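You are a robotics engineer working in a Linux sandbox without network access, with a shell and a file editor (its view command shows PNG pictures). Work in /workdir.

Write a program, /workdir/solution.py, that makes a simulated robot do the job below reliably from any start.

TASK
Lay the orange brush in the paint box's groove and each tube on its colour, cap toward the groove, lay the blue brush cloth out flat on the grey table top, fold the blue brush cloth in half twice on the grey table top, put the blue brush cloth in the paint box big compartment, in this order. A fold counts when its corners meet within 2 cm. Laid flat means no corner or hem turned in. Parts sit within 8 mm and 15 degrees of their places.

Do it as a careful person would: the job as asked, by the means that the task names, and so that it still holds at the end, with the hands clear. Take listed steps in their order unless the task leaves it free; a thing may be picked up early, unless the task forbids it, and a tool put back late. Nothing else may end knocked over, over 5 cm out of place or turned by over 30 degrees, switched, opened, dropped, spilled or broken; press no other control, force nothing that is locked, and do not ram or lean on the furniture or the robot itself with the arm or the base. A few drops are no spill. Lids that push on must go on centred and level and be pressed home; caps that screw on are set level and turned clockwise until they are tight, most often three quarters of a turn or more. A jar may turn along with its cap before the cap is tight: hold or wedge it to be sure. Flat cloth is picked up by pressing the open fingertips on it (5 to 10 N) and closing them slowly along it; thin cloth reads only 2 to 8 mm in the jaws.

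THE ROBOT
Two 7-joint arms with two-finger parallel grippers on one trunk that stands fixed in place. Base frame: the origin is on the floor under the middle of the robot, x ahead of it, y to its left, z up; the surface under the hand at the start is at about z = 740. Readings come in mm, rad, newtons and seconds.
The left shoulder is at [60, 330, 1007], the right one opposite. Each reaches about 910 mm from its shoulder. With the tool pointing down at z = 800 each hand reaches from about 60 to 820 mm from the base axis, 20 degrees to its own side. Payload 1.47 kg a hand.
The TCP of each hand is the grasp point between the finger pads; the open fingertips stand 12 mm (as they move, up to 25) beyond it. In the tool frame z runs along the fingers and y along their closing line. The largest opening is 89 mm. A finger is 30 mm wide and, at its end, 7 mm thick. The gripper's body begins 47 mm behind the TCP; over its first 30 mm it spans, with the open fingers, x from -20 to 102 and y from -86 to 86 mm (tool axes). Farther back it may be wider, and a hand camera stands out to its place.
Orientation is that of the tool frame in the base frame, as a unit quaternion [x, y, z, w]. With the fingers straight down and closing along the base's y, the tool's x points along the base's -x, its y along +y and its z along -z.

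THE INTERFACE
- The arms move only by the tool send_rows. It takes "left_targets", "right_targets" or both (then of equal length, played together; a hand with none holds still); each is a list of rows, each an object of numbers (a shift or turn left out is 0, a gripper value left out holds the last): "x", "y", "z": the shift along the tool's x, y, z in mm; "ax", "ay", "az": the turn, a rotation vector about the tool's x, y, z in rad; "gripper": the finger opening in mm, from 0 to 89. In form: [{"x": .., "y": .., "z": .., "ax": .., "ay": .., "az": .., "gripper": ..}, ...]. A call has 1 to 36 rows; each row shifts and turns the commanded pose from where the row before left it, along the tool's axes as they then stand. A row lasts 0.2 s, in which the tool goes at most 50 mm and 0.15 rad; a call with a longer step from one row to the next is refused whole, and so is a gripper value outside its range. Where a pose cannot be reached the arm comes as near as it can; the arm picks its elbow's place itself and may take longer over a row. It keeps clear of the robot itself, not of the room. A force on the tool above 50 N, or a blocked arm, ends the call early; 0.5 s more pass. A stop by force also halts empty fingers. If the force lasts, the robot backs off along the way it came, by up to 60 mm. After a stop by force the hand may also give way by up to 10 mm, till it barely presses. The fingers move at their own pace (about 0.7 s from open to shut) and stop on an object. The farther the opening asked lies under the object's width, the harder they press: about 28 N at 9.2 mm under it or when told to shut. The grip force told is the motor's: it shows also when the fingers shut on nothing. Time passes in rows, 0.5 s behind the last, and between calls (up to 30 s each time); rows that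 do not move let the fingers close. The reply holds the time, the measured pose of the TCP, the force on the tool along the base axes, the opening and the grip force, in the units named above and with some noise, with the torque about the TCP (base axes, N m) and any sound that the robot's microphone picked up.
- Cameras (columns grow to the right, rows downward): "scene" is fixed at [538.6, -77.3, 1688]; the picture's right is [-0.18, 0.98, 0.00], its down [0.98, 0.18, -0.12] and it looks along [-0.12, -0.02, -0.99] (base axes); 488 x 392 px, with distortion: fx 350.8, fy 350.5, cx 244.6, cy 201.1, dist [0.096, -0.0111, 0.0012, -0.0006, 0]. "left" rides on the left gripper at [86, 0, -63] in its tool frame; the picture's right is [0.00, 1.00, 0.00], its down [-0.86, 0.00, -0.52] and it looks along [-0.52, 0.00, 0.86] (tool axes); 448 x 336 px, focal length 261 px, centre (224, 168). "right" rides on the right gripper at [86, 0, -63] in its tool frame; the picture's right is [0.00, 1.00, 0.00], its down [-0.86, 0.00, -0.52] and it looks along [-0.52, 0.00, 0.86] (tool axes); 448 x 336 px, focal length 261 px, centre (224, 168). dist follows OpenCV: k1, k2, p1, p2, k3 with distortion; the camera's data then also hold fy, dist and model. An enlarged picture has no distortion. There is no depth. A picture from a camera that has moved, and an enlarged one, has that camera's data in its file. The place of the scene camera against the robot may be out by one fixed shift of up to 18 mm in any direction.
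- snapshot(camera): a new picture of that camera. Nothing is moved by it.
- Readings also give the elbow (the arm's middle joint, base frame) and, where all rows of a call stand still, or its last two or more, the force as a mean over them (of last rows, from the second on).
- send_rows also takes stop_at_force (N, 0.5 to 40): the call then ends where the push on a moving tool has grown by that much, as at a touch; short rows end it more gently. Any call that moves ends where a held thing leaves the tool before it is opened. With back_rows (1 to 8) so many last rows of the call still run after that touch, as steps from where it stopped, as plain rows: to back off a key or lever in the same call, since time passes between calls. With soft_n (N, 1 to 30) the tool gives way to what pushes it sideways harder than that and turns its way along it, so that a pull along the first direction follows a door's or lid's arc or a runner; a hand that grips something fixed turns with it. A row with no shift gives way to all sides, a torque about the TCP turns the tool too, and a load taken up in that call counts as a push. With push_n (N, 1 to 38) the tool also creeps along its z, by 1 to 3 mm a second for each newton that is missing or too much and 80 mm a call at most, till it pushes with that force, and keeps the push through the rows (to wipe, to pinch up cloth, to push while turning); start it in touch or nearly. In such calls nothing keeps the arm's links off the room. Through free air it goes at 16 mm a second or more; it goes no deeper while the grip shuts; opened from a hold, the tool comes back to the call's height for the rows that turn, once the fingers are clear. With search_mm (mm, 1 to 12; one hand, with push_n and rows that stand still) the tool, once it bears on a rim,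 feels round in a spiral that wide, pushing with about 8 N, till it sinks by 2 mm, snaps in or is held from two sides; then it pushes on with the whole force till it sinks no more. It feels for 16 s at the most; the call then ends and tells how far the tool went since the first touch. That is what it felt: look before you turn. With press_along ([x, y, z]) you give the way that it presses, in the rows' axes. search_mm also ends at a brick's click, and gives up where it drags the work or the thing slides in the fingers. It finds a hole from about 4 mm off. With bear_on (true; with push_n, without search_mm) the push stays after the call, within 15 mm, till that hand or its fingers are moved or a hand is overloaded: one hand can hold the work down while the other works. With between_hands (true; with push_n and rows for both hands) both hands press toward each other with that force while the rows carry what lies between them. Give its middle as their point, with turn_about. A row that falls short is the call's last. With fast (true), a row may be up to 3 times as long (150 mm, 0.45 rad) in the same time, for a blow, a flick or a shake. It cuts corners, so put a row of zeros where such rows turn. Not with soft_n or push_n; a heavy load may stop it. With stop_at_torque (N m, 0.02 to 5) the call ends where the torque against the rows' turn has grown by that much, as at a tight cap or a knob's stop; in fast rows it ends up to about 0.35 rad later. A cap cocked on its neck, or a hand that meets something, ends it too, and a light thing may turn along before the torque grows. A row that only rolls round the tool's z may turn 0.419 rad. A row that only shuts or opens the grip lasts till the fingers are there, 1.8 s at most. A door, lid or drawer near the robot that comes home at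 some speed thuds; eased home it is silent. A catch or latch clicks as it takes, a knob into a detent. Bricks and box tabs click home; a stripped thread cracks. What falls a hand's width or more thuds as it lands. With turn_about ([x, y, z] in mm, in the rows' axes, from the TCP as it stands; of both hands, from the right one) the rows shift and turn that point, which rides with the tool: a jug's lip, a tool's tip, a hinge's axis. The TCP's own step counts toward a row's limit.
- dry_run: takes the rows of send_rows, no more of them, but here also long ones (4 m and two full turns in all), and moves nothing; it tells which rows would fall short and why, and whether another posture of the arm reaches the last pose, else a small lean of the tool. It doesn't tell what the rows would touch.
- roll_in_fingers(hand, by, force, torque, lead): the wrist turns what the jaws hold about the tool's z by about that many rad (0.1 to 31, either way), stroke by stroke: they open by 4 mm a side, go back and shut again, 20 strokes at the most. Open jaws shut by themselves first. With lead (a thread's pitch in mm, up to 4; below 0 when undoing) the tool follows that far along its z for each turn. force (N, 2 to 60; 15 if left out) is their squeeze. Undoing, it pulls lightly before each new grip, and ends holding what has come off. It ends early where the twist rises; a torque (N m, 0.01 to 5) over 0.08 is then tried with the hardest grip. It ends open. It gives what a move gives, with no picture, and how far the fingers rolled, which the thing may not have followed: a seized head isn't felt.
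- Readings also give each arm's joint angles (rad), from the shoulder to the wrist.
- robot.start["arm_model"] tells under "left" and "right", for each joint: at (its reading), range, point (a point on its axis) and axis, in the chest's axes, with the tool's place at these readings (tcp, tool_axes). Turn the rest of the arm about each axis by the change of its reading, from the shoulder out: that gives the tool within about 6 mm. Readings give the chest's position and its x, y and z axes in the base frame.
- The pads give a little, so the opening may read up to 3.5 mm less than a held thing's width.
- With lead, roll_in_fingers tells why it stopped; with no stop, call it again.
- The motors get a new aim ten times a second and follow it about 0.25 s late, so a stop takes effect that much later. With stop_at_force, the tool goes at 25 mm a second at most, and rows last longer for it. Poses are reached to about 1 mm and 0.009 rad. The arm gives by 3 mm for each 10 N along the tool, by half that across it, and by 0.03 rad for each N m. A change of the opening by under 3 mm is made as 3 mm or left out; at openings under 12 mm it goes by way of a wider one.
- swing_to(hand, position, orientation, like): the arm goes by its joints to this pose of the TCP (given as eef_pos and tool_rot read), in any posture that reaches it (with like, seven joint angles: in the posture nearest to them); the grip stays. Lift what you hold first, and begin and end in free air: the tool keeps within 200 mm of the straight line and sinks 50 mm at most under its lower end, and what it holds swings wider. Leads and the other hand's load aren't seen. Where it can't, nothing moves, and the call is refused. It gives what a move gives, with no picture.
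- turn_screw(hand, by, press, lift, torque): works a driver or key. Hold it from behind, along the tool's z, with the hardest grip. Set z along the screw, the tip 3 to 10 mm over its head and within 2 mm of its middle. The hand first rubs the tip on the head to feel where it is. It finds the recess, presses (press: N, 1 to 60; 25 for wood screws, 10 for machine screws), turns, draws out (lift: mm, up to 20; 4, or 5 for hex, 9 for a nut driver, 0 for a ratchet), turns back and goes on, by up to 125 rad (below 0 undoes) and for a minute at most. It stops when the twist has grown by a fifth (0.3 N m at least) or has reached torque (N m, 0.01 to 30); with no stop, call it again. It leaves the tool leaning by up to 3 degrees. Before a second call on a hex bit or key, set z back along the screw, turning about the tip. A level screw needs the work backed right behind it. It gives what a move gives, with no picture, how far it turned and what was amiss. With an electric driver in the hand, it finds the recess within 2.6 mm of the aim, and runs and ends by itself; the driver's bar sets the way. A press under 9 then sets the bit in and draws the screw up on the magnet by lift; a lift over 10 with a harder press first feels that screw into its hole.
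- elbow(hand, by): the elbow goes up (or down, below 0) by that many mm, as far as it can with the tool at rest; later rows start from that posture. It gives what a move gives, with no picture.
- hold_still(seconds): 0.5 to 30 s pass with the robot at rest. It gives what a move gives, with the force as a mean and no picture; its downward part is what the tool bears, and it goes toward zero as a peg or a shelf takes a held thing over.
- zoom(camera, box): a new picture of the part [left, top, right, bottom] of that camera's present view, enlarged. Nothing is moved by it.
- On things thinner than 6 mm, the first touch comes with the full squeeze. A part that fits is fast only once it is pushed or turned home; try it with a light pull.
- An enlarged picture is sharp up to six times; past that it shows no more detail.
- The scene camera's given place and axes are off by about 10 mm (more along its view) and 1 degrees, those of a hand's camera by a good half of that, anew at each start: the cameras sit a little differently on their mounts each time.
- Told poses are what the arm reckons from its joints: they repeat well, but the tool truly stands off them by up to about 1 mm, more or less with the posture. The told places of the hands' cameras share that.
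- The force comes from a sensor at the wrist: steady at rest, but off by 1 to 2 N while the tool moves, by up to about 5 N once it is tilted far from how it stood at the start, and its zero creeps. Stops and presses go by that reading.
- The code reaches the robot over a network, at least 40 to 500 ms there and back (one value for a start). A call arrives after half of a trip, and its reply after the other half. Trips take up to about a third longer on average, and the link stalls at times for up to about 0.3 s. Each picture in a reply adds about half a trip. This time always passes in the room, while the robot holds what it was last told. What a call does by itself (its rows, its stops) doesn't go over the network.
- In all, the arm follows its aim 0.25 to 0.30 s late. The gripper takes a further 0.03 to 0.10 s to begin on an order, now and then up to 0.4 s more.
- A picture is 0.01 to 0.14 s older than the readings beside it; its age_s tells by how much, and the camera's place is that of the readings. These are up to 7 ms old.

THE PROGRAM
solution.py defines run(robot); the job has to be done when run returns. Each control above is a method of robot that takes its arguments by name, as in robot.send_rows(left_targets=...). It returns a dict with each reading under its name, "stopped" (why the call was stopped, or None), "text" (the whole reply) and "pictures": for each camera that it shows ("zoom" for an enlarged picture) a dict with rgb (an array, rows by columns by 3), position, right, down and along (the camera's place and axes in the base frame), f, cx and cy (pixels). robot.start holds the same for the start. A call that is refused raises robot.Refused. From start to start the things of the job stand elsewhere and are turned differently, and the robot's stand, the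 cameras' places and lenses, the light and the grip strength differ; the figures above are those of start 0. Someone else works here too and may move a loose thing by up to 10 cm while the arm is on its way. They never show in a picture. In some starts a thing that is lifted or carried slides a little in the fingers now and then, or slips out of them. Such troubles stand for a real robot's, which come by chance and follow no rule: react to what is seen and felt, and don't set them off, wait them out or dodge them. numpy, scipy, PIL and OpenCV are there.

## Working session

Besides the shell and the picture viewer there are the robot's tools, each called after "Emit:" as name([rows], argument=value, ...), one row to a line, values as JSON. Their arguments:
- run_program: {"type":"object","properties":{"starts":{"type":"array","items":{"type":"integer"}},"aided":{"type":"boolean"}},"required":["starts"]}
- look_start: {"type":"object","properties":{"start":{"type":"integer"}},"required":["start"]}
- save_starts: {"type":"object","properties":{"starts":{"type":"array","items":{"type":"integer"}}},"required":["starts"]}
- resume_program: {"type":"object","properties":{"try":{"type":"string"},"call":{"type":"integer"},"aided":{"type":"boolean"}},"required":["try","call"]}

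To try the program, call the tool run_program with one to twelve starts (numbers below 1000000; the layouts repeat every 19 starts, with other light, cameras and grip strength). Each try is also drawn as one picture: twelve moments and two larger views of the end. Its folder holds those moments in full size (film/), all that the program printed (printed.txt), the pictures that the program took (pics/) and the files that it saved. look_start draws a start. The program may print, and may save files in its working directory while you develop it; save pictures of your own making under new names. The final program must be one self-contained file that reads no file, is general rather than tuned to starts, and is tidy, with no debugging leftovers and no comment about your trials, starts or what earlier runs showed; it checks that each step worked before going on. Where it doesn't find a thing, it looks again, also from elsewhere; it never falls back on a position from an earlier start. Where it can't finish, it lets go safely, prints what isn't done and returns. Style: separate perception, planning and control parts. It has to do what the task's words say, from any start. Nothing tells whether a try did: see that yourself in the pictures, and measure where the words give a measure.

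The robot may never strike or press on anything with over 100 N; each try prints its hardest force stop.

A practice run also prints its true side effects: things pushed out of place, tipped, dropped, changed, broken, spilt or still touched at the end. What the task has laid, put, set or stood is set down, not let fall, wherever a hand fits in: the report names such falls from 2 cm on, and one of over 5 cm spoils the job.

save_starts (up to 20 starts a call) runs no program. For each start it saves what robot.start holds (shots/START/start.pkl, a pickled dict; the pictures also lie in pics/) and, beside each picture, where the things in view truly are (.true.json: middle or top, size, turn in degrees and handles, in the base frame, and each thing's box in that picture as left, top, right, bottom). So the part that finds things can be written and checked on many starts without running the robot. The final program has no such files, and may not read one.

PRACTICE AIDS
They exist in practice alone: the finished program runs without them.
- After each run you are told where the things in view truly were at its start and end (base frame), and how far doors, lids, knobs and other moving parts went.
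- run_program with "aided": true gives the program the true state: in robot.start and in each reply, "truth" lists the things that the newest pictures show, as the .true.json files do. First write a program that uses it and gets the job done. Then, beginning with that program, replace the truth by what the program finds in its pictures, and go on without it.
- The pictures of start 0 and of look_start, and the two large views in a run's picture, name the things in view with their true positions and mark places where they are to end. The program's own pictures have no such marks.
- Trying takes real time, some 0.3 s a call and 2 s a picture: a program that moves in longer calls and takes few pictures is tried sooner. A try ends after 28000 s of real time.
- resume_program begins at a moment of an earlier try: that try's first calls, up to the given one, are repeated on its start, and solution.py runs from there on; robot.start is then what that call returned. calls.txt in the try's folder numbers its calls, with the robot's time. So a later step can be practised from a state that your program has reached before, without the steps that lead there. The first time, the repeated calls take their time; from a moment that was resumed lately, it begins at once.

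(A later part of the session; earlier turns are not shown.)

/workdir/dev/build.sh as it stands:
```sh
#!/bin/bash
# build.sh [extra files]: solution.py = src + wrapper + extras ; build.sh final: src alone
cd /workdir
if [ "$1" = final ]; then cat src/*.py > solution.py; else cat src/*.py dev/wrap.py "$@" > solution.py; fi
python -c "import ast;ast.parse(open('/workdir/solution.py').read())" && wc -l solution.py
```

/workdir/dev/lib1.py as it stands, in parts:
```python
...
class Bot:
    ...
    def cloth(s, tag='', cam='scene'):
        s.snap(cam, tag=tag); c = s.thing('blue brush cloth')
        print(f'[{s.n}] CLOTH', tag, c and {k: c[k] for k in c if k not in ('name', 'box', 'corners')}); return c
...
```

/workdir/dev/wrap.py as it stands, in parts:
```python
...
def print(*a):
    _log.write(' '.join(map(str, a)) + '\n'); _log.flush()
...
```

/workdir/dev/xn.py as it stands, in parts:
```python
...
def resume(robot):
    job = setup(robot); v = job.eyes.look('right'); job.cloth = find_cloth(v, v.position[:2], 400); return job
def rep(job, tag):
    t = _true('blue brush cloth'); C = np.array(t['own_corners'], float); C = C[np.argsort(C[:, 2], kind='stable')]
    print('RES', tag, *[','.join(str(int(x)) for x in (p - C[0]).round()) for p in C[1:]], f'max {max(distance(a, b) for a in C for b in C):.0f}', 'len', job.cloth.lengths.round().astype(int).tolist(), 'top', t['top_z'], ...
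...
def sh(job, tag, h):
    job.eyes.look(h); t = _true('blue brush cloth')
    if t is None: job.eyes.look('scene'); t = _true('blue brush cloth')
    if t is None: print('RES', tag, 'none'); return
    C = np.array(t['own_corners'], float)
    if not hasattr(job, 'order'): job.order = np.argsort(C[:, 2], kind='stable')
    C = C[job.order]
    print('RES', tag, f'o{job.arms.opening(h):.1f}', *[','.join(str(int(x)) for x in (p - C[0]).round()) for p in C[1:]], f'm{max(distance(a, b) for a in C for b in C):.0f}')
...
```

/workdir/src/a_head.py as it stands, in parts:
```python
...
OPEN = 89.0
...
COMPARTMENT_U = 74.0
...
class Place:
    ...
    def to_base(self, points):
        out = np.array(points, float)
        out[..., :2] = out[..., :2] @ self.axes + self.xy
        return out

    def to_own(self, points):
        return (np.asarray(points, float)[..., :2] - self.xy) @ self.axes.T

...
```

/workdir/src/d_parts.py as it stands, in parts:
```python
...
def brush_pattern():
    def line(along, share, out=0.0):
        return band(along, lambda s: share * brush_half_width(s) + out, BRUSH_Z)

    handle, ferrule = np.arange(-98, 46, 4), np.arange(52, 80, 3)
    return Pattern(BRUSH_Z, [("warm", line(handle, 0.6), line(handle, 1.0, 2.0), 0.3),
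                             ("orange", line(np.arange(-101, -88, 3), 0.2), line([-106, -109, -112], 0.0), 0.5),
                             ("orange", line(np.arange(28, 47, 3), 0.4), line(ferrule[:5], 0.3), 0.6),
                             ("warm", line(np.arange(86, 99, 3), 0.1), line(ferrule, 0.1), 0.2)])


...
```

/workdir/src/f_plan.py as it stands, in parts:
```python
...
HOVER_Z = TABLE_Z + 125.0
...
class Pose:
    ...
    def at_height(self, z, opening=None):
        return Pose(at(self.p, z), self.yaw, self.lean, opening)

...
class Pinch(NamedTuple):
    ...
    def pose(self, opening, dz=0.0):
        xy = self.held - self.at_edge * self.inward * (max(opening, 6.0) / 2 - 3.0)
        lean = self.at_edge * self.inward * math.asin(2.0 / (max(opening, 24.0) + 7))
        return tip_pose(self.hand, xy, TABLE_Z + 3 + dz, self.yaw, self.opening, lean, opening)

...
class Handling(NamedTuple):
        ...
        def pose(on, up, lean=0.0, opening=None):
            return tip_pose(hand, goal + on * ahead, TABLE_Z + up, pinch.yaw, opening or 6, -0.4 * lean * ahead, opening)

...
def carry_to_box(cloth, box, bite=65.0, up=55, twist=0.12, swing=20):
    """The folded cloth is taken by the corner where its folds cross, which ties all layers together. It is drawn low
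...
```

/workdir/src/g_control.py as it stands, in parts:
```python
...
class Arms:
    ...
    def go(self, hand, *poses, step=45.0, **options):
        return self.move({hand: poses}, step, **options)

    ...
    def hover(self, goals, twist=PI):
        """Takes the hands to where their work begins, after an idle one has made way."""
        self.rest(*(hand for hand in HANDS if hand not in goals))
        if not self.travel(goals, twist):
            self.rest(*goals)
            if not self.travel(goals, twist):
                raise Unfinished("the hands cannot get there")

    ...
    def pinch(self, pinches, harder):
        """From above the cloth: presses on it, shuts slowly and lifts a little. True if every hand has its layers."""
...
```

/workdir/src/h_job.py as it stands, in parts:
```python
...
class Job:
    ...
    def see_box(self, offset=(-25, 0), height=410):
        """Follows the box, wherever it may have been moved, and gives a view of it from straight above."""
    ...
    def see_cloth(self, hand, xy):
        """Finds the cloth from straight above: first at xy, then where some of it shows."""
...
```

```bash
cd /workdir && python - <<'EOF'
s=open('src/d_parts.py').read()
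s=s.replace("np.arange(-98, 46, 4), np.arange(52, 80, 3)","np.arange(-98, 46, 4), np.arange(50, 78, 3)").replace("line(np.arange(28, 47, 3), 0.4)","line(np.arange(26, 45, 3), 0.4)").replace("np.arange(86, 99, 3)","np.arange(85, 98, 3)")
open('src/d_parts.py','w').write(s)
EOF
cat > dev/cs.py <<'EOF'
# carry summary
import sys,glob,re,math,ast
import numpy as np
for pre in sys.argv[1:]:
  for d in sorted(glob.glob(f'runs/{pre}_start*'),key=lambda d:int(d.split('start')[1])):
    t=open(d+'/log.txt').read()
    m=re.search(r'RES box (\{.*\}) (.*) max (\d+) len (\[.*\]) top (\S+)',t)
    if not m: continue
    f=re.search(r'RES f2 \{.*\} (.*) max (\d+)',t); C=np.array(ast.literal_eval(re.search(r'RES in (.*)',t)[1]),float)
    ax=C[2]+C[3]-C[0]-C[1]; ay=C[0]+C[3]-C[1]-C[2]
    p=re.findall(r'PINCH (\w)\w+ 0 (\S+)',t)[-1]
    print(d[5:],p[0],p[1],m[1].replace("'",""),'f2',f[1] if f else '','->',m[2],'m'+m[3],f'rot {math.degrees(math.atan2(ax[1],ax[0])):.0f}/{math.degrees(math.atan2(-ay[0],ay[1])):.0f}','c',C.mean(0).round().astype(int).tolist(),'top',m[5])
EOF
python dev/cs.py 039 040; grep -A12 'PINCH' runs/040_start3/log.txt | tail -14 | cut -c1-170
```

```text
039_start0 r 4.0 {} f2 2,-3,2 -1,-10,3 5,-1,5 -> -5,2,2 -9,-4,3 -7,5,5 m10 rot -14/-21 c [0, -10] top 789.0
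039_start3 l 4.6 {} f2 2,0,2 3,-5,3 8,2,6 -> -1,2,2 0,-3,3 0,5,5 m8 rot -12/-17 c [-4, -6] top 782.0
039_start4 l 12.7 {swing: 40} f2 2,0,2 0,-3,3 6,5,6 -> 0,0,2 0,-2,3 11,4,5 m13 rot -10/-12 c [9, -18] top 782.0
039_start5 l 4.0 {swing: 40} f2 2,2,1 -3,-6,2 2,2,5 -> -1,1,2 -8,2,3 -5,7,5 m10 rot 1/-4 c [9, 4] top 776.0
039_start7 l 4.4 {} f2 2,3,1 1,-2,3 5,6,6 -> -1,4,2 -6,5,3 -2,9,6 m11 rot -3/-10 c [3, 0] top 791.0
039_start11 l 4.0 {} f2 2,1,1 -1,-1,3 5,7,7 -> 0,1,1 -5,0,3 0,7,6 m9 rot 1/-8 c [7, 0] top 794.0
039_start14 l 4.1 {twist: 0.25} f2 2,1,2 1,-10,3 6,-4,6 -> -1,1,2 -2,-9,3 -3,-2,5 m10 rot -3/-11 c [6, -2] top 788.0
039_start16 l 4.1 {up: 45} f2 1,0,2 0,-2,3 7,4,6 -> -1,2,2 -7,6,3 -2,9,6 m11 rot 2/-4 c [8, 4] top 780.0
039_start18 r 13.6 {} f2 4,-1,2 0,-3,3 5,5,7 -> 0,-2,2 -4,-3,3 2,9,5 m14 rot -6/-10 c [6, -10] top 777.0
040_start3 l 4.2 {up: 45, swing: 40, twist: 0.12} f2 1,1,1 -4,-8,3 -1,-2,6 -> -3,5,2 -3,13,3 -1,18,5 m19 rot -9/-11 c [0, -6] top 778.0
040_start6 l 4.6 {up: 45, swing: 40, twist: 0.12} f2 2,1,1 -2,-2,3 4,5,6 -> -1,1,2 -7,3,3 -3,10,5 m12 rot -2/-5 c [4, -4] top 775.0
040_start13 l 8.8 {up: 45, swing: 40, twist: 0.12} f2 2,-2,2 -1,-9,2 5,-2,6 -> -1,-1,1 -6,-7,3 -1,-1,5 m10 rot -8/-13 c [4, -8] top 775.0
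040_start14 l 3.5 {up: 45, swing: 40, twist: 0.12} f2 3,0,2 -3,-5,3 3,1,6 -> -2,0,2 -11,0,3 -9,4,5 m11 rot 2/-3 c [8, 2] top 775.0
040_start15 l 4.8 {up: 45, swing: 40, twist: 0.12} f2 1,-3,2 -1,-10,3 5,-4,7 -> -3,-1,1 -4,-8,3 -9,0,5 m10 rot -6/-9 c [3, -6] top 773.0
--
PINCH left 0 4.2
[183] t=408.9 move/handle/handle_cloth l [523.4, 75.9, 809.7] F=[-0.2, 0.0, 0.1] o=4.2 j=[ 1.   0.5 -0.6]
[184] t=413.3 move/handle/handle_cloth l [473.3, 270.7, 785.0] F=[0.1, 0.6, 0.0] o=4.2 j=[ 0.8  0.2 -0.6]
[185] t=416.6 move/handle/handle_cloth l [446.9, 290.2, 881.4] F=[-0.2, -0.1, 0.1] o=45.2 j=[ 0.9 -0.2 -0.8]
[186] t=420.0 move/travel/look_down l [469.0, 228.6, 1162.1] F=[-1.2, 1.1, 0.1] o=88.9 j=[ 1.  -0.7 -0.4]
[187] PIC left see_cloth-put-experiment
CLOTH [[437, 311], [408, 161], [584, 133], [612, 286]] len [152.8 177.7 155.8 176.6] gaps [4.8 2.2 2.6 4. ] area 0.242 True
TRUE  [[584, 153, 752], [585, 135, 747], [582, 140, 749], [582, 148, 750]] 778.0 0.26 {'01': (18, 19), '02': (13, 13), '03': (5, 6), '12': (6, 6), '13': (13, 14), '23': (
RES box {'up': 45, 'swing': 40, 'twist': 0.12} -3,5,2 -3,13,3 -1,18,5 max 19 len [153, 178, 156, 177] top 778.0 0.26
RES in [[-73, 82], [-102, -68], [74, -96], [102, 57]]
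[188] t=422.5 move/travel/look_down l [369.9, 229.2, 1051.5] F=[-1.0, 1.0, 0.1] o=88.9 j=[ 0.9 -1.  -0.3]
[189] PIC left see_box-see_layout-experiment
LAYOUT [436.4 229.9] -0.1 red:[324,253],2 e[-1,1] blue:[324,168],4 e[-1,0] green:[321,208],-1 e[-1,-1] yellow:[324,295],-0 e[-1,0] white:[323,337],-3 e[-1,1] black:[322,1
```

```bash
cd /workdir && cat dev/mk.py; grep -n 'PIC' runs/040_start3/log.txt | tail -7; cat >> dev/xn.py <<'EOF'

def stepwise(job, work, step=14, outstep=12):
    (h, w), = work.items(); A = job.arms
    A.hover({h: w.pinch.pose(w.pinch.opening).at_height(HOVER_Z, OPEN)}, twist=0.9); sh(job, 'pre', h)
    A.pinch({h: w.pinch}, 0); sh(job, 'up', h)
    for k, p in enumerate(w.way): A.go(h, p, step=step); sh(job, f'w{k}', h)
    for k, ps in enumerate((w.out[:2], w.out[2:])): A.go(h, *ps, step=outstep); sh(job, f'o{k}', h)
    job.see_cloth("left", job.box.to_base((COMPARTMENT_U, 0))); rep(job, 'box {}')
    print('RES in', (job.box.to_own(job.cloth.corners) - (COMPARTMENT_U, 0)).round().astype(int).tolist())
EOF
python dev/mk.py 040_start3 dev/xn.py <<'EOF'
def experiment(robot):
    job = resume(robot); job.see_box()
    stepwise(job, carry_to_box(job.cloth, job.box, up=45, swing=40, twist=0.12))
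EOF
```

```text
# mk.py rundir  (variant code on stdin): builds solution.py that resumes with that run's calibration
import sys,glob,pickle,re,subprocess,numpy as np
d=sys.argv[1]; D=pickle.load(open(sorted(glob.glob(f'runs/{d}/p*.pkl'))[-1],'rb'))
lay=[l for l in open(f'runs/{d}/log.txt') if l.startswith(('LAYOUT','CAL'))][-1]
m=re.match(r'[A-Z]+ \[ *([\d.]+) +([\d.]+) *\] (\S+)',lay)
code=f'''
def setup(robot):
    job = Job(robot); job.box = Place(({m[1]}, {m[2]}), math.radians({m[3]})); job.slots = dict(black=0, blue=1, green=2, red=3, yellow=4, white=5)
    job.eyes.mounts.update({{k: np.array(v) for k, v in { {k:v.tolist() for k,v in D['mounts'].items()} }.items()}})
    job.eyes.balances.update({{k: np.array(v) for k, v in { {k:v.tolist() for k,v in D['balances'].items()} }.items()}})
    return job
'''
open('dev/xcur.py','w').write(code+''.join(open(f).read() for f in sys.argv[2:])+sys.stdin.read())
subprocess.run(['dev/build.sh','dev/xcur.py'],stdout=subprocess.DEVNULL)
183:[159] PIC right reach_cloth-handle_cloth-fold2
186:[161] PIC right see_cloth-reach_cloth-handle_cloth
199:[171] PIC right see_cloth-fold2-experiment
206:[175] PIC left see_box-put-experiment
208:[177] PIC left reach_cloth-handle_cloth-put
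219:[187] PIC left see_cloth-put-experiment
225:[189] PIC left see_box-see_layout-experiment
```

```bash
cd /workdir && wc -l src/*.py && cat src/a_head.py src/b_view.py src/c_box.py
```

```text
  128 src/a_head.py
  172 src/b_view.py
  152 src/c_box.py
   72 src/d_parts.py
  112 src/e_cloth.py
  435 src/f_plan.py
  214 src/g_control.py
  261 src/h_job.py
 1546 total
"""Pack a paint box: brush and tubes to their places, then the cloth laid flat, folded twice and put in.

The file has five parts: the models of the things, perception, planning, control, and the job that ties them.
Lengths are in mm, angles in rad, and places in the robot's base frame unless a frame is named.
"""
import math
from collections import Counter
from contextlib import suppress
from functools import cached_property, partial
from typing import NamedTuple

import cv2
import numpy as np
from scipy import ndimage, optimize
from scipy.spatial.transform import Rotation

PI = math.pi

# ======================================================================================================================
# Models
# ======================================================================================================================

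TABLE_Z = 740.0

# The robot.
HANDS = ("left", "right")
SIDE = {"left": 1, "right": -1}
SHOULDER = {"left": np.array([60.0, 330.0, 1007.0]), "right": np.array([60.0, -330.0, 1007.0])}
CAMERA_IN_TOOL = np.array([86.0, 0.0, -63.0])
CAMERA_LEAN = math.atan2(0.52, 0.86)
OPEN = 89.0

# The paint box. Its frame has u pointing from the tube slots to the big compartment, and v to the left of that.
BOX_HALF = np.array([178.0, 135.0])
BOX_WALL = 6.0
FLOOR_Z = TABLE_Z + 6.0
RIB_Z = FLOOR_Z + 8.0
RIM_Z = TABLE_Z + 26.0
STRIP_U = (-52.5, -25.5)
GROOVE_U = -39.0
SLOT_U = -113.0
SLOT_V = (np.arange(6) - 2.5) * 43.5
DIVIDER_V = (np.arange(5) - 2.0) * 43.5
LABEL_U = -83.5
LABEL_AREA = 43.0 * 24.0
COMPARTMENT_U = 74.0
COMPARTMENT_HALF = np.array([98.0, 129.0])

# A tube's frame has its first axis toward the cap; the brush's has it toward the bristles.
BRUSH = "brush"
BRIGHT_COLOURS = ("red", "blue", "green", "yellow")
COLOURS = BRIGHT_COLOURS + ("black", "white")
TUBE_HALF = 53.0
TUBE_Z = FLOOR_Z + 8.0
BRUSH_HALF = 103.5
BRUSH_Z = FLOOR_Z + 6.0
CLOTH_SIDES = (363.0, 303.0)


def tube_half_width(s):
    return np.interp(s, (-53, -47, 30, 34, 38, 39, 53), (17.5, 17.5, 12.8, 12.5, 10.0, 9.0, 9.0))


def brush_half_width(s):
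    return np.interp(s, (-103.5, -60, 0, 50, 103.5), (2.5, 5.0, 6.5, 5.5, 6.5))


def unit(v):
    v = np.asarray(v, float)
    return v / (np.linalg.norm(v) + 1e-12)


def heading(angle):
    return np.array([math.cos(angle), math.sin(angle)])


def angle_of(v):
    return math.atan2(v[1], v[0])


def left_of(v):
    return np.array([-v[1], v[0]])


def wrap(angle, period=2 * PI):
    return (angle + period / 2) % period - period / 2


def distance(a, b):
    return float(np.linalg.norm(np.asarray(a) - np.asarray(b)))


def at(xy, z):
    """Points of the plane, lifted to a height."""
    xy = np.asarray(xy, float)[..., :2]
    return np.concatenate([xy, np.broadcast_to(z, xy.shape[:-1])[..., None]], -1)


def grid(first, second):
    return np.stack(np.meshgrid(first, second, indexing="ij"), -1).reshape(-1, 2).astype(float)


class Place:
    """Where a thing lies: its middle and the heading of its first axis."""

    def __init__(self, xy, yaw):
        self.xy = np.array(xy, float)
        self.yaw = float(yaw)

    @property
    def axes(self):
        return np.array([heading(self.yaw), heading(self.yaw + PI / 2)])

    def to_base(self, points):
        out = np.array(points, float)
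        out[..., :2] = out[..., :2] @ self.axes + self.xy
        return out

    def to_own(self, points):
        return (np.asarray(points, float)[..., :2] - self.xy) @ self.axes.T

    def moved(self, along, across, turn=0.0):
        return Place(self.to_base((along, across)), self.yaw + turn)

    def near(self, other, mm, rad, period=2 * PI):
        return distance(self.xy, other.xy) <= mm and abs(wrap(self.yaw - other.yaw, period)) <= rad


# ======================================================================================================================
# Perception
# ======================================================================================================================

# Hue and its tolerance in degrees, and the saturation at which the colour begins to count and counts fully.
HUES = {
    "red": (358, 14, 0.45, 0.6),
    "orange": (22, 12, 0.4, 0.58),
    "yellow": (48, 12, 0.45, 0.6),
    "green": (143, 30, 0.3, 0.5),
    "blue": (229, 18, 0.45, 0.6),
}


def ramp(values, low, high):
    return np.clip((values - low) / (high - low), 0.0, 1.0)


class View:
    """A picture with its camera. The mount is the camera's error in its own axes: a shift and a rotation vector."""

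    def __init__(self, camera, pic, mount=np.zeros(6), balance=np.ones(3)):
        self.camera = camera
        self.pic = pic
        self.rgb = pic["rgb"].astype(np.float32) * np.float32(balance)
        self.layers = {}
        self.set_mount(mount)

    def set_mount(self, mount):
        told = np.array([self.pic["right"], self.pic["down"], self.pic["along"]], float)
        self.position = np.asarray(self.pic["position"], float) + mount[:3] @ told
        self.axes = Rotation.from_rotvec(mount[3:]).as_matrix() @ told

    def project(self, points):
        """Array indices (column, row) of points; those behind or far beside the camera land outside the picture."""
        local = (np.asarray(points, float) - self.position) @ self.axes.T
        depth = np.maximum(local[..., 2], 1e-3)
        x, y = np.clip(local[..., 0] / depth, -2, 2), np.clip(local[..., 1] / depth, -2, 2)
        if "dist" in self.pic:
            k1, k2, p1, p2, k3 = self.pic["dist"]
            r = x * x + y * y
            x, y = x * k + 2 * p1 * x * y + p2 * (r + 2 * x * x), y * k + p1 * (r + 2 * y * y) + 2 * p2 * x * y
        f = self.pic["f"]
        return np.stack([self.pic["cx"] + f * x, self.pic["cy"] + self.pic.get("fy", f) * y], -1) - 0.5

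    def sees(self, points):
        """Which points lie in the picture, and not where a hand's open fingers show."""
        pixels = self.project(points)
        inside = np.all((pixels >= 1) & (pixels <= np.array(self.rgb.shape[1::-1]) - 2), -1)
        if self.camera in HANDS:
            beside = abs(pixels[..., 0] - self.pic["cx"]) / self.pic["f"]
            below = (pixels[..., 1] - self.pic["cy"]) / self.pic["f"]
            inside &= (beside < 0.34) | (below < np.maximum(0.09, beside - 0.55))
        return inside

    @cached_property
    def hsv(self):
        return cv2.split(cv2.cvtColor(cv2.GaussianBlur(self.rgb, (0, 0), 0.6), cv2.COLOR_RGB2HSV))

    def layer(self, name):
        """One number a pixel: a channel, the log of the least one, red less green, or how well it has a colour."""
        if name not in self.layers:
            self.layers[name] = self._make_layer(name).astype(np.float32)
        return self.layers[name]

    def _make_layer(self, name):
        if name in ("R", "G", "B"):
            return self.rgb[..., "RGB".index(name)]
        if name == "pale":
            return np.log(self.rgb.min(2) + 20)
        if name == "warm":
            return (self.rgb[..., 0] - self.rgb[..., 1]) / 100
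        if name == "paint":
            return np.max([self.layer(colour) for colour in BRIGHT_COLOURS], 0)
        hue, saturation, value = self.hsv
        if name == "white":
            return ramp(-saturation, -0.2, -0.1) * ramp(value, 90, 140)
        if name == "black":
            return ramp(-value, -110, -70) * ramp(-(self.rgb[..., 0] - self.rgb[..., 2]), -14, -5) * ramp(-saturation, -0.6, -0.4)
        if name == "cloth":
            return ramp(-abs(hue - 211), -22, -14) * ramp(saturation, 0.06, 0.3) * ramp(-saturation, -0.62, -0.52) * ramp(value, 45, 70)
        middle, tolerance, low, high = HUES[name]
        return ramp(-abs(wrap(hue - middle, 360)), -1.4 * tolerance, -0.7 * tolerance) * ramp(saturation, low, high) * ramp(value, 25, 50)

    def sample(self, name, points):
        pixels = self.project(points)
        return ndimage.map_coordinates(self.layer(name), [pixels[..., 1], pixels[..., 0]], order=1, mode="nearest")


class Chart:
    """A square raster on a level plane, with rows along x and columns along y."""

    def __init__(self, centre, half, z, step):
        self.step = step
        self.origin = np.asarray(centre, float) - half
        steps = np.arange(0, 2 * half + step / 2, step)
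        self.points = at(self.origin + grid(steps, steps), z).reshape(len(steps), len(steps), 3)

    def xy(self, cells):
        return self.origin + np.asarray(cells, float) * self.step


class Pattern:
    """What a thing looks like, as terms (layer, points high in it, points low in it, full contrast) in its frame."""

    def __init__(self, z, terms):
        self.z = z
        self.terms = terms

    def contrasts(self, view, place):
        """Each term's contrast as a share of the full one; NaN for a term that is mostly out of sight."""
        out = []
        for name, high, low, full in self.terms:
            points = place.to_base(np.vstack([high, low]))
            values, shown = (np.split(a, [len(high)]) for a in (view.sample(name, points), view.sees(points)))
            means = [v[s].mean() if s.any() else 0.0 for v, s in zip(values, shown)]
            out.append((means[0] - means[1]) / full if all(3 * s.sum() >= len(s) for s in shown) else np.nan)
        return np.array(out)

    def score(self, view, place):
        return float(np.prod(np.tanh(np.fmax(self.contrasts(view, place), 0.0))))

    def candidates(self, view, centre, half, yaws, step, count):
        """The best few places on a raster round the centre, well apart from one another."""
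        radius = math.ceil(max(np.linalg.norm(np.vstack(t[1:3])[:, :2], axis=1).max() for t in self.terms) / step) + 1
        chart = Chart(centre, half + radius * step, self.z, step)
        shown = view.sees(chart.points)
        if not shown.any():
            return []
        maps = {name: view.sample(name, chart.points) for name, *_ in self.terms}
        maps = {name: cv2.GaussianBlur(np.where(shown, m, np.median(m[shown])), (0, 0), 0.7) for name, m in maps.items()}
        inner = np.s_[radius:-radius, radius:-radius]
        scores = np.repeat(shown[inner][None], len(yaws), 0).astype(np.float32)
        for k, yaw in enumerate(yaws):
            for name, high, low, full in self.terms:
                kernel = np.zeros((2 * radius + 1,) * 2, np.float32)
                for points, sign in ((high, 1.0), (low, -1.0)):
                    cells = np.rint(Place((0, 0), yaw).to_base(points[:, :2]) / step).astype(int) + radius
                    np.add.at(kernel, tuple(cells.T), sign / full / max(len(points), 1))
                scores[k] *= np.tanh(np.maximum(cv2.filter2D(maps[name], -1, kernel)[inner], 0.0))
        found = []
        while len(found) < count and scores.max() > 0:
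            k, i, j = np.unravel_index(scores.argmax(), scores.shape)
            found.append(Place(chart.points[inner][i, j, :2], yaws[k]))
            alike = abs(wrap(np.asarray(yaws) - yaws[k])) < 0.5
            scores[alike, max(i - 8, 0):i + 9, max(j - 8, 0):j + 9] = 0
        return found

    def refine(self, view, place, lever=40.0):
        shown = ~np.isnan(self.contrasts(view, place))

        def cost(p):
            return -np.prod(np.fmax(self.contrasts(view, place.moved(p[0], p[1], p[2] / lever))[shown], 0.02))

        simplex = np.vstack([np.zeros(3), 2.0 * np.eye(3)])
        p = optimize.minimize(cost, simplex[0], method="Nelder-Mead", options={"initial_simplex": simplex, "xatol": 0.1, "fatol": 1.0}).x
        return place.moved(p[0], p[1], p[2] / lever)

    def find(self, view, centre, half, yaws, step, count=4):
        """Refined candidates with their scores, the best first."""
        places = [self.refine(view, place) for place in self.candidates(view, centre, half, yaws, step, count)]
        return sorted(((self.score(view, place), place) for place in places), key=lambda found: -found[0])


def turns(step_degrees, middle=0.0, spread=PI):
    return middle + np.arange(-spread, spread - 1e-6, math.radians(step_degrees))


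NO_POINTS = np.zeros((0, 3))


# ---- The box ----

def rib_lines():
    """Points on the pale strips and dividers, and the direction across each."""
    strips = at(grid(STRIP_U, np.linspace(-118, 118, 26)), RIB_Z - 3.0)
    dividers = at(grid(np.arange(-155, -60, 9.0), DIVIDER_V), RIB_Z - 3.0)
    return np.vstack([strips, dividers]), np.array([(1.0, 0, 0)] * len(strips) + [(0, 1.0, 0)] * len(dividers))


def box_pattern(dz=0.0):
    """The box, dz higher than it stands: so it looks to a camera whose place is off along its view."""
    def strips(shifts):
        return at(grid(np.add.outer(STRIP_U, shifts).ravel(), np.linspace(-118, 118, 26)), RIB_Z + dz)

    def side(sign, outs):
        return at(grid(np.arange(-170, 41, 15), sign * (BOX_HALF[1] + np.array(outs))), RIM_Z + dz)

    labels = at(grid(LABEL_U + np.linspace(-16, 16, 5), np.add.outer(SLOT_V, (-7, 0, 7)).ravel()), FLOOR_Z + 4 + dz)
    bare = at(grid([-150, -135, GROOVE_U], SLOT_V), FLOOR_Z + dz)
    return Pattern(RIB_Z + dz, [("pale", strips([-1, 1]), strips([-8, 8]), 0.2), ("paint", labels, bare, 0.5)]
                   + [("pale", side(sign, (7, 13, 20, 28)), side(sign, (-6, -11, -16)), 0.5) for sign in (1, -1)])


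def wall_pattern():
    """The outer edges of the near wall and the side walls: brown within, grey without."""
    def near(outs):
        return at(grid(-BOX_HALF[0] - np.array(outs), np.arange(-125, 126, 10)), RIM_Z)

    def side(sign, outs):
        return at(grid(np.arange(-170, 171, 10), sign * (BOX_HALF[1] + np.array(outs))), RIM_Z)

    within, without = (-2, -4), (2.5, 4)
    return Pattern(RIM_Z, [("warm", near(within), near(without), 0.2)]
                   + [("warm", side(sign, within), side(sign, without), 0.2) for sign in (1, -1)])


RIBS = rib_lines()
WALLS = wall_pattern()
BOX_PATTERNS = [box_pattern(dz) for dz in (0.0, -20.0, 20.0)]


def find_box(view, centre, half, yaws):
    """A rough place of the box, or None."""
    found = [pattern.find(view, centre, half, yaws, 3.0)[:1] for pattern in BOX_PATTERNS]
    score, box = max(sum(found, []), key=lambda found: found[0], default=(0.0, None))
    return box if score > 0.3 else None


def grey_balance(view, box):
    """Channel gains that make the table top round the box grey."""
    u, v = BOX_HALF
    ring = np.vstack([grid(-u - np.arange(15, 30, 3), np.arange(-v, v, 3)), grid(np.arange(-u, 0, 3), -v - np.arange(15, 70, 3))])
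    points = box.to_base(at(ring, TABLE_Z))
    rgb = np.stack([view.sample(channel, points[view.sees(points)]) for channel in "RGB"], 1) + 1.0
    rgb = rgb[(rgb.min(1) > 60) & (rgb.max(1) < 250) & (rgb.max(1) < 1.35 * rgb.min(1))]
    return np.median(rgb[:, [1]] / rgb, 0) if len(rgb) > 50 else np.ones(3)


def see_ribs(view, box, reach):
    """The rib points that are seen from nearly above, within reach of the model: (points, across, their pixels)."""
    points, across = RIBS
    offsets = np.arange(-reach - 4.0, reach + 4.01, 0.25)
    track = box.to_base(points[:, None] + offsets[:, None] * across[:, None])
    profiles = np.exp(view.sample("pale", track))
    ridge = -ndimage.gaussian_filter1d(profiles, 7.0, order=2, mode="nearest")[:, 16:-16] / profiles.mean(1, keepdims=True)
    best, rows = ridge.argmax(1), np.arange(len(points))
    slant = abs(((box.to_own(view.position) - points[:, :2]) * across[:, :2]).sum(1)) / (view.position[2] - RIB_Z)
    good = view.sees(track).all(1) & (slant < 0.42) & (ridge[rows, best] > 0.001) & (best > 0) & (best < ridge.shape[1] - 1)
    return points[good], across[good], view.project(track[rows, best + 16])[good]


def rib_errors(view, box, seen):
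    """How far, in mm across the ribs, the model stands from where they were seen."""
    points, across, pixels = seen
    here = view.project(box.to_base(points))
    step = view.project(box.to_base(points + across)) - here
    normal = (view.project(box.to_base(points + across[:, [1, 0, 2]])) - here)[:, ::-1] * (1, -1)
    return ((pixels - here) * normal).sum(1) / (step * normal).sum(1)


def fit_box(view, box):
    """The box fitted to its ribs from a close guess, or None if they are not there."""
    for reach in (5.0, 2.5):
        seen = see_ribs(view, box, reach)
        if len(seen[0]) < 20:
            return None
        p = optimize.least_squares(lambda p: np.r_[rib_errors(view, box.moved(p[0], p[1], p[2] / 100), seen), 0.05 * p],
                                   np.zeros(3), loss="cauchy", f_scale=0.6).x
        box = box.moved(p[0], p[1], p[2] / 100)
    on_strips, on_dividers = (seen[1][abs(rib_errors(view, box, seen)) < 1.2] > 0).sum(0)[:2]
    return box if on_strips >= 20 and on_dividers >= 10 and np.all(WALLS.contrasts(view, box) > 0.35) else None


def read_labels(view, box):
    """The slot of each colour, or None if the labels are not plain to see."""
    patch = grid(LABEL_U + np.linspace(-12, 12, 5), np.linspace(-5, 5, 3))
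    points = np.array([box.to_base(at(patch + (0, v), FLOOR_Z)) for v in SLOT_V])
    match = np.array([view.sample(colour, points).mean(1) for colour in COLOURS])
    rows, slots = optimize.linear_sum_assignment(-match)
    return dict(zip(COLOURS, slots.tolist())) if np.sort(match[rows, slots])[1] > 0.3 else None


def see_labels(view, box, slots):
    """The middles of the brightly coloured labels that show whole: (points in the box's frame, their pixels)."""
    points, pixels = [], []
    for colour in BRIGHT_COLOURS:
        point = np.array([LABEL_U, SLOT_V[slots[colour]], FLOOR_Z])
        chart = Chart(box.to_base(point)[:2], 65.0, FLOOR_Z, 0.5)
        weight = view.sample(colour, chart.points) * view.sees(chart.points)
        blobs, _ = ndimage.label(ndimage.binary_opening(weight > 0.5, iterations=6))
        for k in range(1, blobs.max() + 1):
            middle = chart.xy(ndimage.center_of_mass(blobs == k))
            area = (blobs == k).sum() * chart.step ** 2 / LABEL_AREA
            whole = view.sees(chart.points[ndimage.binary_dilation(blobs == k, iterations=4)]).all()
            if whole and 0.7 < area < 1.35 and distance(middle, box.to_base(point)[:2]) < 35:
                points.append(point)
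                pixels.append(view.project(at(middle, FLOOR_Z)))
    return np.reshape(points, (-1, 3)), np.reshape(pixels, (-1, 2))


def calibrate(views, guesses, slots):
    """From views of the box and its rough place in each: its true place, each camera's mount, and the worst misfit."""
    cameras = sorted({view.camera for view in views})
    spread = np.tile((4.0, 4.0, 8.0, 0.008, 0.008, 0.008), len(cameras))
    labels = [see_labels(view, guess, slots) for view, guess in zip(views, guesses)]
    ribs = []

    def unpack(p):
        mounts = dict(zip(cameras, (p[3:] * spread).reshape(-1, 6)))
        for view in views:
            view.set_mount(mounts[view.camera])
        return guesses[0].moved(p[0], p[1], p[2] / 100), mounts

    def label_errors(view, box, seen):
        points = box.to_base(seen[0])
        scale = np.linalg.norm(points - view.position, axis=1, keepdims=True) / view.pic["f"]
        return ((seen[1] - view.project(points)) * scale).ravel()

    def errors(p):
        box = unpack(p)[0]
        return np.concatenate([2.0 * label_errors(view, box, seen) for view, seen in zip(views, labels)]
                              + [0.6 * rib_errors(view, box, seen) for view, seen in zip(views, ribs)] + [p[3:]])

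    p = np.zeros(3 + len(spread))
    for reach in (4.0, 2.5, 2.5):
        p = optimize.least_squares(errors, p, loss="soft_l1", f_scale=1.0).x
        box, mounts = unpack(p)
        ribs = [see_ribs(view, box, reach) for view in views]
    misfit = max(abs(label_errors(view, box, seen)).mean() if len(seen[0]) > 1 else np.inf for view, seen in zip(views, labels))
    return box, mounts, misfit
```

```bash
cd /workdir && cat src/d_parts.py src/e_cloth.py
```

```text
# ---- The brush and the tubes ----

def band(along, across, z):
    """Points on both sides of a part's axis; across and z may be functions of the place along it."""
    along = np.asarray(along, float)
    across, z = (f(along) if callable(f) else np.full(len(along), f, float) for f in (across, z))
    return np.vstack([np.c_[along, across, z], np.c_[along, -across, z]])


def tube_pattern(colour):
    def axis(s):
        return TUBE_Z + 0.13 * s

    def top(s):
        return axis(s) + np.interp(s, (-53, -47, 0, 31, 34, 40, 53), (1, 1, 9, 12.5, 12.5, 9, 9))

    def edge(along, out):
        return band(along, lambda s: tube_half_width(s) + out, axis)

    def back(along):
        return np.vstack([band(along, lambda s: k * tube_half_width(s), lambda s: top(s) - 3 * k) for k in (0.1, 0.3, 0.5)])

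    body, sleeve, cap = np.arange(-47, -2, 4), np.arange(4, 29, 4), np.arange(43, 53, 3)
    white = np.vstack([edge(body, -2.0), back([-49, -46])])
    around = np.vstack([edge(body, 1.7), back([-55.5])])
    if colour == "white":
        terms = [("pale", white, around, 0.8),
                 ("pale", np.vstack([edge(sleeve, -2.5), edge(cap, -2.5)]), np.vstack([edge(sleeve, 4.5), edge(cap, 8.0)]), 0.7),
                 ("white", np.vstack([back(sleeve), back(cap)]), NO_POINTS, 0.7),
                 ("pale", np.vstack([back([32.5]), back([43, 46])]), back([36.5]), 0.45)]
    else:
        terms = [("pale", white, around, 0.6),
                 ("pale", back([-4.5, -1.5]), back([3, 6]), 0.7),
                 (colour, np.vstack([back(sleeve), edge(sleeve, -2.5), back(cap)]), back([-9, -3]), 0.6),
                 ("pale", back([33]), np.vstack([back([29]), back([44])]), 0.4)]
    return Pattern(TUBE_Z + 4, terms)


def brush_pattern():
    def line(along, share, out=0.0):
        return band(along, lambda s: share * brush_half_width(s) + out, BRUSH_Z)

    handle, ferrule = np.arange(-98, 46, 4), np.arange(50, 78, 3)
    return Pattern(BRUSH_Z, [("warm", line(handle, 0.6), line(handle, 1.0, 2.0), 0.3),
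                             ("orange", line(np.arange(-101, -88, 3), 0.2), line([-106, -109, -112], 0.0), 0.5),
                             ("orange", line(np.arange(26, 45, 3), 0.4), line(ferrule[:5], 0.3), 0.6),
                             ("warm", line(np.arange(85, 98, 3), 0.1), line(ferrule, 0.1), 0.2)])


PATTERNS = {BRUSH: brush_pattern(), **{colour: tube_pattern(colour) for colour in COLOURS}}


def find_part(view, name, centre, half, tubes=()):
    """The place of a part within half of the centre, or None. What belongs to tubes found before is passed over."""
    for score, place in PATTERNS[name].find(view, centre, half, turns(3 if name == BRUSH else 7.5), 2.0, count=8):
        axis = place.to_base(grid(np.arange(-50, 51, 5), 0))
        shared = [np.all(abs(tube.to_own(axis)) < (TUBE_HALF, 12), axis=1).mean() for tube in tubes]
        if score > (0.25 if name == BRUSH else 0.16) and max(shared, default=0) < 0.55:
            return place
    return None


def confirm_part(view, name, place):
    """From a close view, which may not show the part's ends: its place made finer sideways, or None if it is not there."""
    seen = PATTERNS[name].refine(view, place)
    contrasts = PATTERNS[name].contrasts(view, seen)
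    along, across = place.to_own(seen.xy)
    if np.isnan(contrasts).all() or np.nanmin(contrasts) < 0.35 or abs(along) > 8 or abs(across) > 4:
        return None
    return place.moved(0.0, 0.6 * across)


# ---- The cloth ----

NEAR_LEFT, NEAR_RIGHT, FAR_RIGHT, FAR_LEFT = range(4)


class Cloth:
    """The cloth's outline from above. Corners run near left, near right, far right, far left, as the robot sees them."""

    def __init__(self, rim, real, area):
        self.rim = rim[real]
        self.area = area
        self.whole = real.mean() > 0.97
        rough = self._widest_quadrilateral(rim)
        self.corners = np.array([self._sharpen(rough, k) for k in range(4)])
        self.centre = self.corners.mean(0)

    @staticmethod
    def _widest_quadrilateral(rim):
        hull = cv2.convexHull(rim.astype(np.float32))[:, 0].astype(float)
        corners = np.array([hull[np.linalg.norm(hull - p, axis=1).argmin()] for p in cv2.boxPoints(cv2.minAreaRect(hull.astype(np.float32)))])
        corners = corners[np.argsort([angle_of(c - corners.mean(0)) for c in corners])]
        for k in 2 * list(range(4)):
            corners[k] = hull[(hull @ left_of(corners[k - 1] - corners[(k + 1) % 4])).argmax()]
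        sides = np.roll(corners, -1, 0) - corners
        return np.roll(corners, -int(np.argmin([unit(side)[1] for side in sides])), 0)

    def _sharpen(self, rough, k):
        """Where the two hems that lead to a corner would meet."""
        normals, offsets = [], []
        for other in (rough[k - 1], rough[(k + 1) % 4]):
            own = Place(rough[k], angle_of(other - rough[k])).to_own(self.rim)
            points = self.rim[(own[:, 0] > 15) & (own[:, 0] < 85) & (abs(own[:, 1]) < 0.8 * own[:, 0]) & (abs(own[:, 1]) < 35)]
            if len(points) < 25:
                return rough[k]
            line = cv2.fitLine(points.astype(np.float32), cv2.DIST_HUBER, 1.0, 0.01, 0.01).ravel()
            normals.append(left_of(line[:2]))
            offsets.append(normals[-1] @ line[2:])
        corner = np.linalg.lstsq(normals, offsets, rcond=None)[0]
        return corner if distance(corner, rough[k]) < 40 else rough[k]

    def side(self, k):
        """From corner k to the next one."""
        return self.corners[(k + 1) % 4] - self.corners[k % 4]

    def middle(self, k):
        return self.corners[k] + self.side(k) / 2

    @property
    def lengths(self):
        return np.array([np.linalg.norm(self.side(k)) for k in range(4)])

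    @property
    def gaps(self):
        """How far the cloth stays from each corner: much where one is turned in."""
        return np.linalg.norm(self.rim[:, None] - self.corners, axis=2).min(0)

    def inside(self, k, along_next, along_last):
        """The point that far from corner k along its two hems."""
        return self.corners[k] + along_next * unit(self.side(k)) - along_last * unit(self.side(k - 1))

    def still_there(self, view, z=TABLE_Z + 2, slack=7.0):
        """Whether the parts of the outline that another view shows lie where they did."""
        for k in range(4):
            inward = left_of(unit(self.side(k)))
            own = Place(self.corners[k], angle_of(self.side(k))).to_own(self.rim)
            hem = self.rim[(own[:, 0] > 20) & (own[:, 0] < self.lengths[k] - 20) & (abs(own[:, 1]) < 15)]
            hem = hem[np.linalg.norm(hem - view.position[:2], axis=1) < 1.2 * (view.position[2] - z)]
            inner, outer = at(hem + slack * inward, z), at(hem - slack * inward, z)
            shown = view.sees(inner) & view.sees(outer)
            if shown.sum() > 30 and np.mean(view.sample("cloth", inner[shown]) - view.sample("cloth", outer[shown])) < 0.4:
                return False
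        return True


def find_cloth(view, centre, half, z=TABLE_Z + 1):
    """The largest patch of the cloth's colour within half of the centre, or None."""
    chart = Chart(centre, half, z, max(1.0, half / 400))
    shown = view.sees(chart.points)
    mask = ((view.sample("cloth", chart.points) > 0.5) & shown).astype(np.uint8)
    for operation, mm in ((cv2.MORPH_OPEN, 3), (cv2.MORPH_CLOSE, 13)):
        size = 2 * int(mm / 2 / chart.step) + 1
        mask = cv2.morphologyEx(mask, operation, cv2.getStructuringElement(cv2.MORPH_ELLIPSE, (size, size)))
    contours = cv2.findContours(mask, cv2.RETR_EXTERNAL, cv2.CHAIN_APPROX_NONE)[0]
    contour = max(contours, key=cv2.contourArea, default=None)
    area = 0.0 if contour is None else cv2.contourArea(contour) * chart.step ** 2
    if area < 0.1 * np.prod(CLOTH_SIDES):
        return None
    cells = contour[:, 0, ::-1]
    real = ndimage.binary_erosion(shown, iterations=3)[tuple(cells.T)]
    return Cloth(chart.xy(cells), real, area) if real.any() else None


class Eyes:
    """The cameras, with what has been learnt of their mounts and their colour casts."""

    def __init__(self, robot):
        self.robot = robot
        self.mounts = {camera: np.zeros(6) for camera in HANDS + ("scene",)}
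        self.balances = {camera: np.ones(3) for camera in self.mounts}

    def view(self, camera, pic):
        return View(camera, pic, self.mounts[camera], self.balances[camera])

    def look(self, camera):
        return self.view(camera, self.robot.snapshot(camera=camera)["pictures"][camera])

    def balanced(self, view, box):
        """Takes the camera's colour cast from the table round the box, and gives the view without it."""
        self.balances[view.camera] = self.balances[view.camera] * grey_balance(view, box)
        return self.view(view.camera, view.pic)
```

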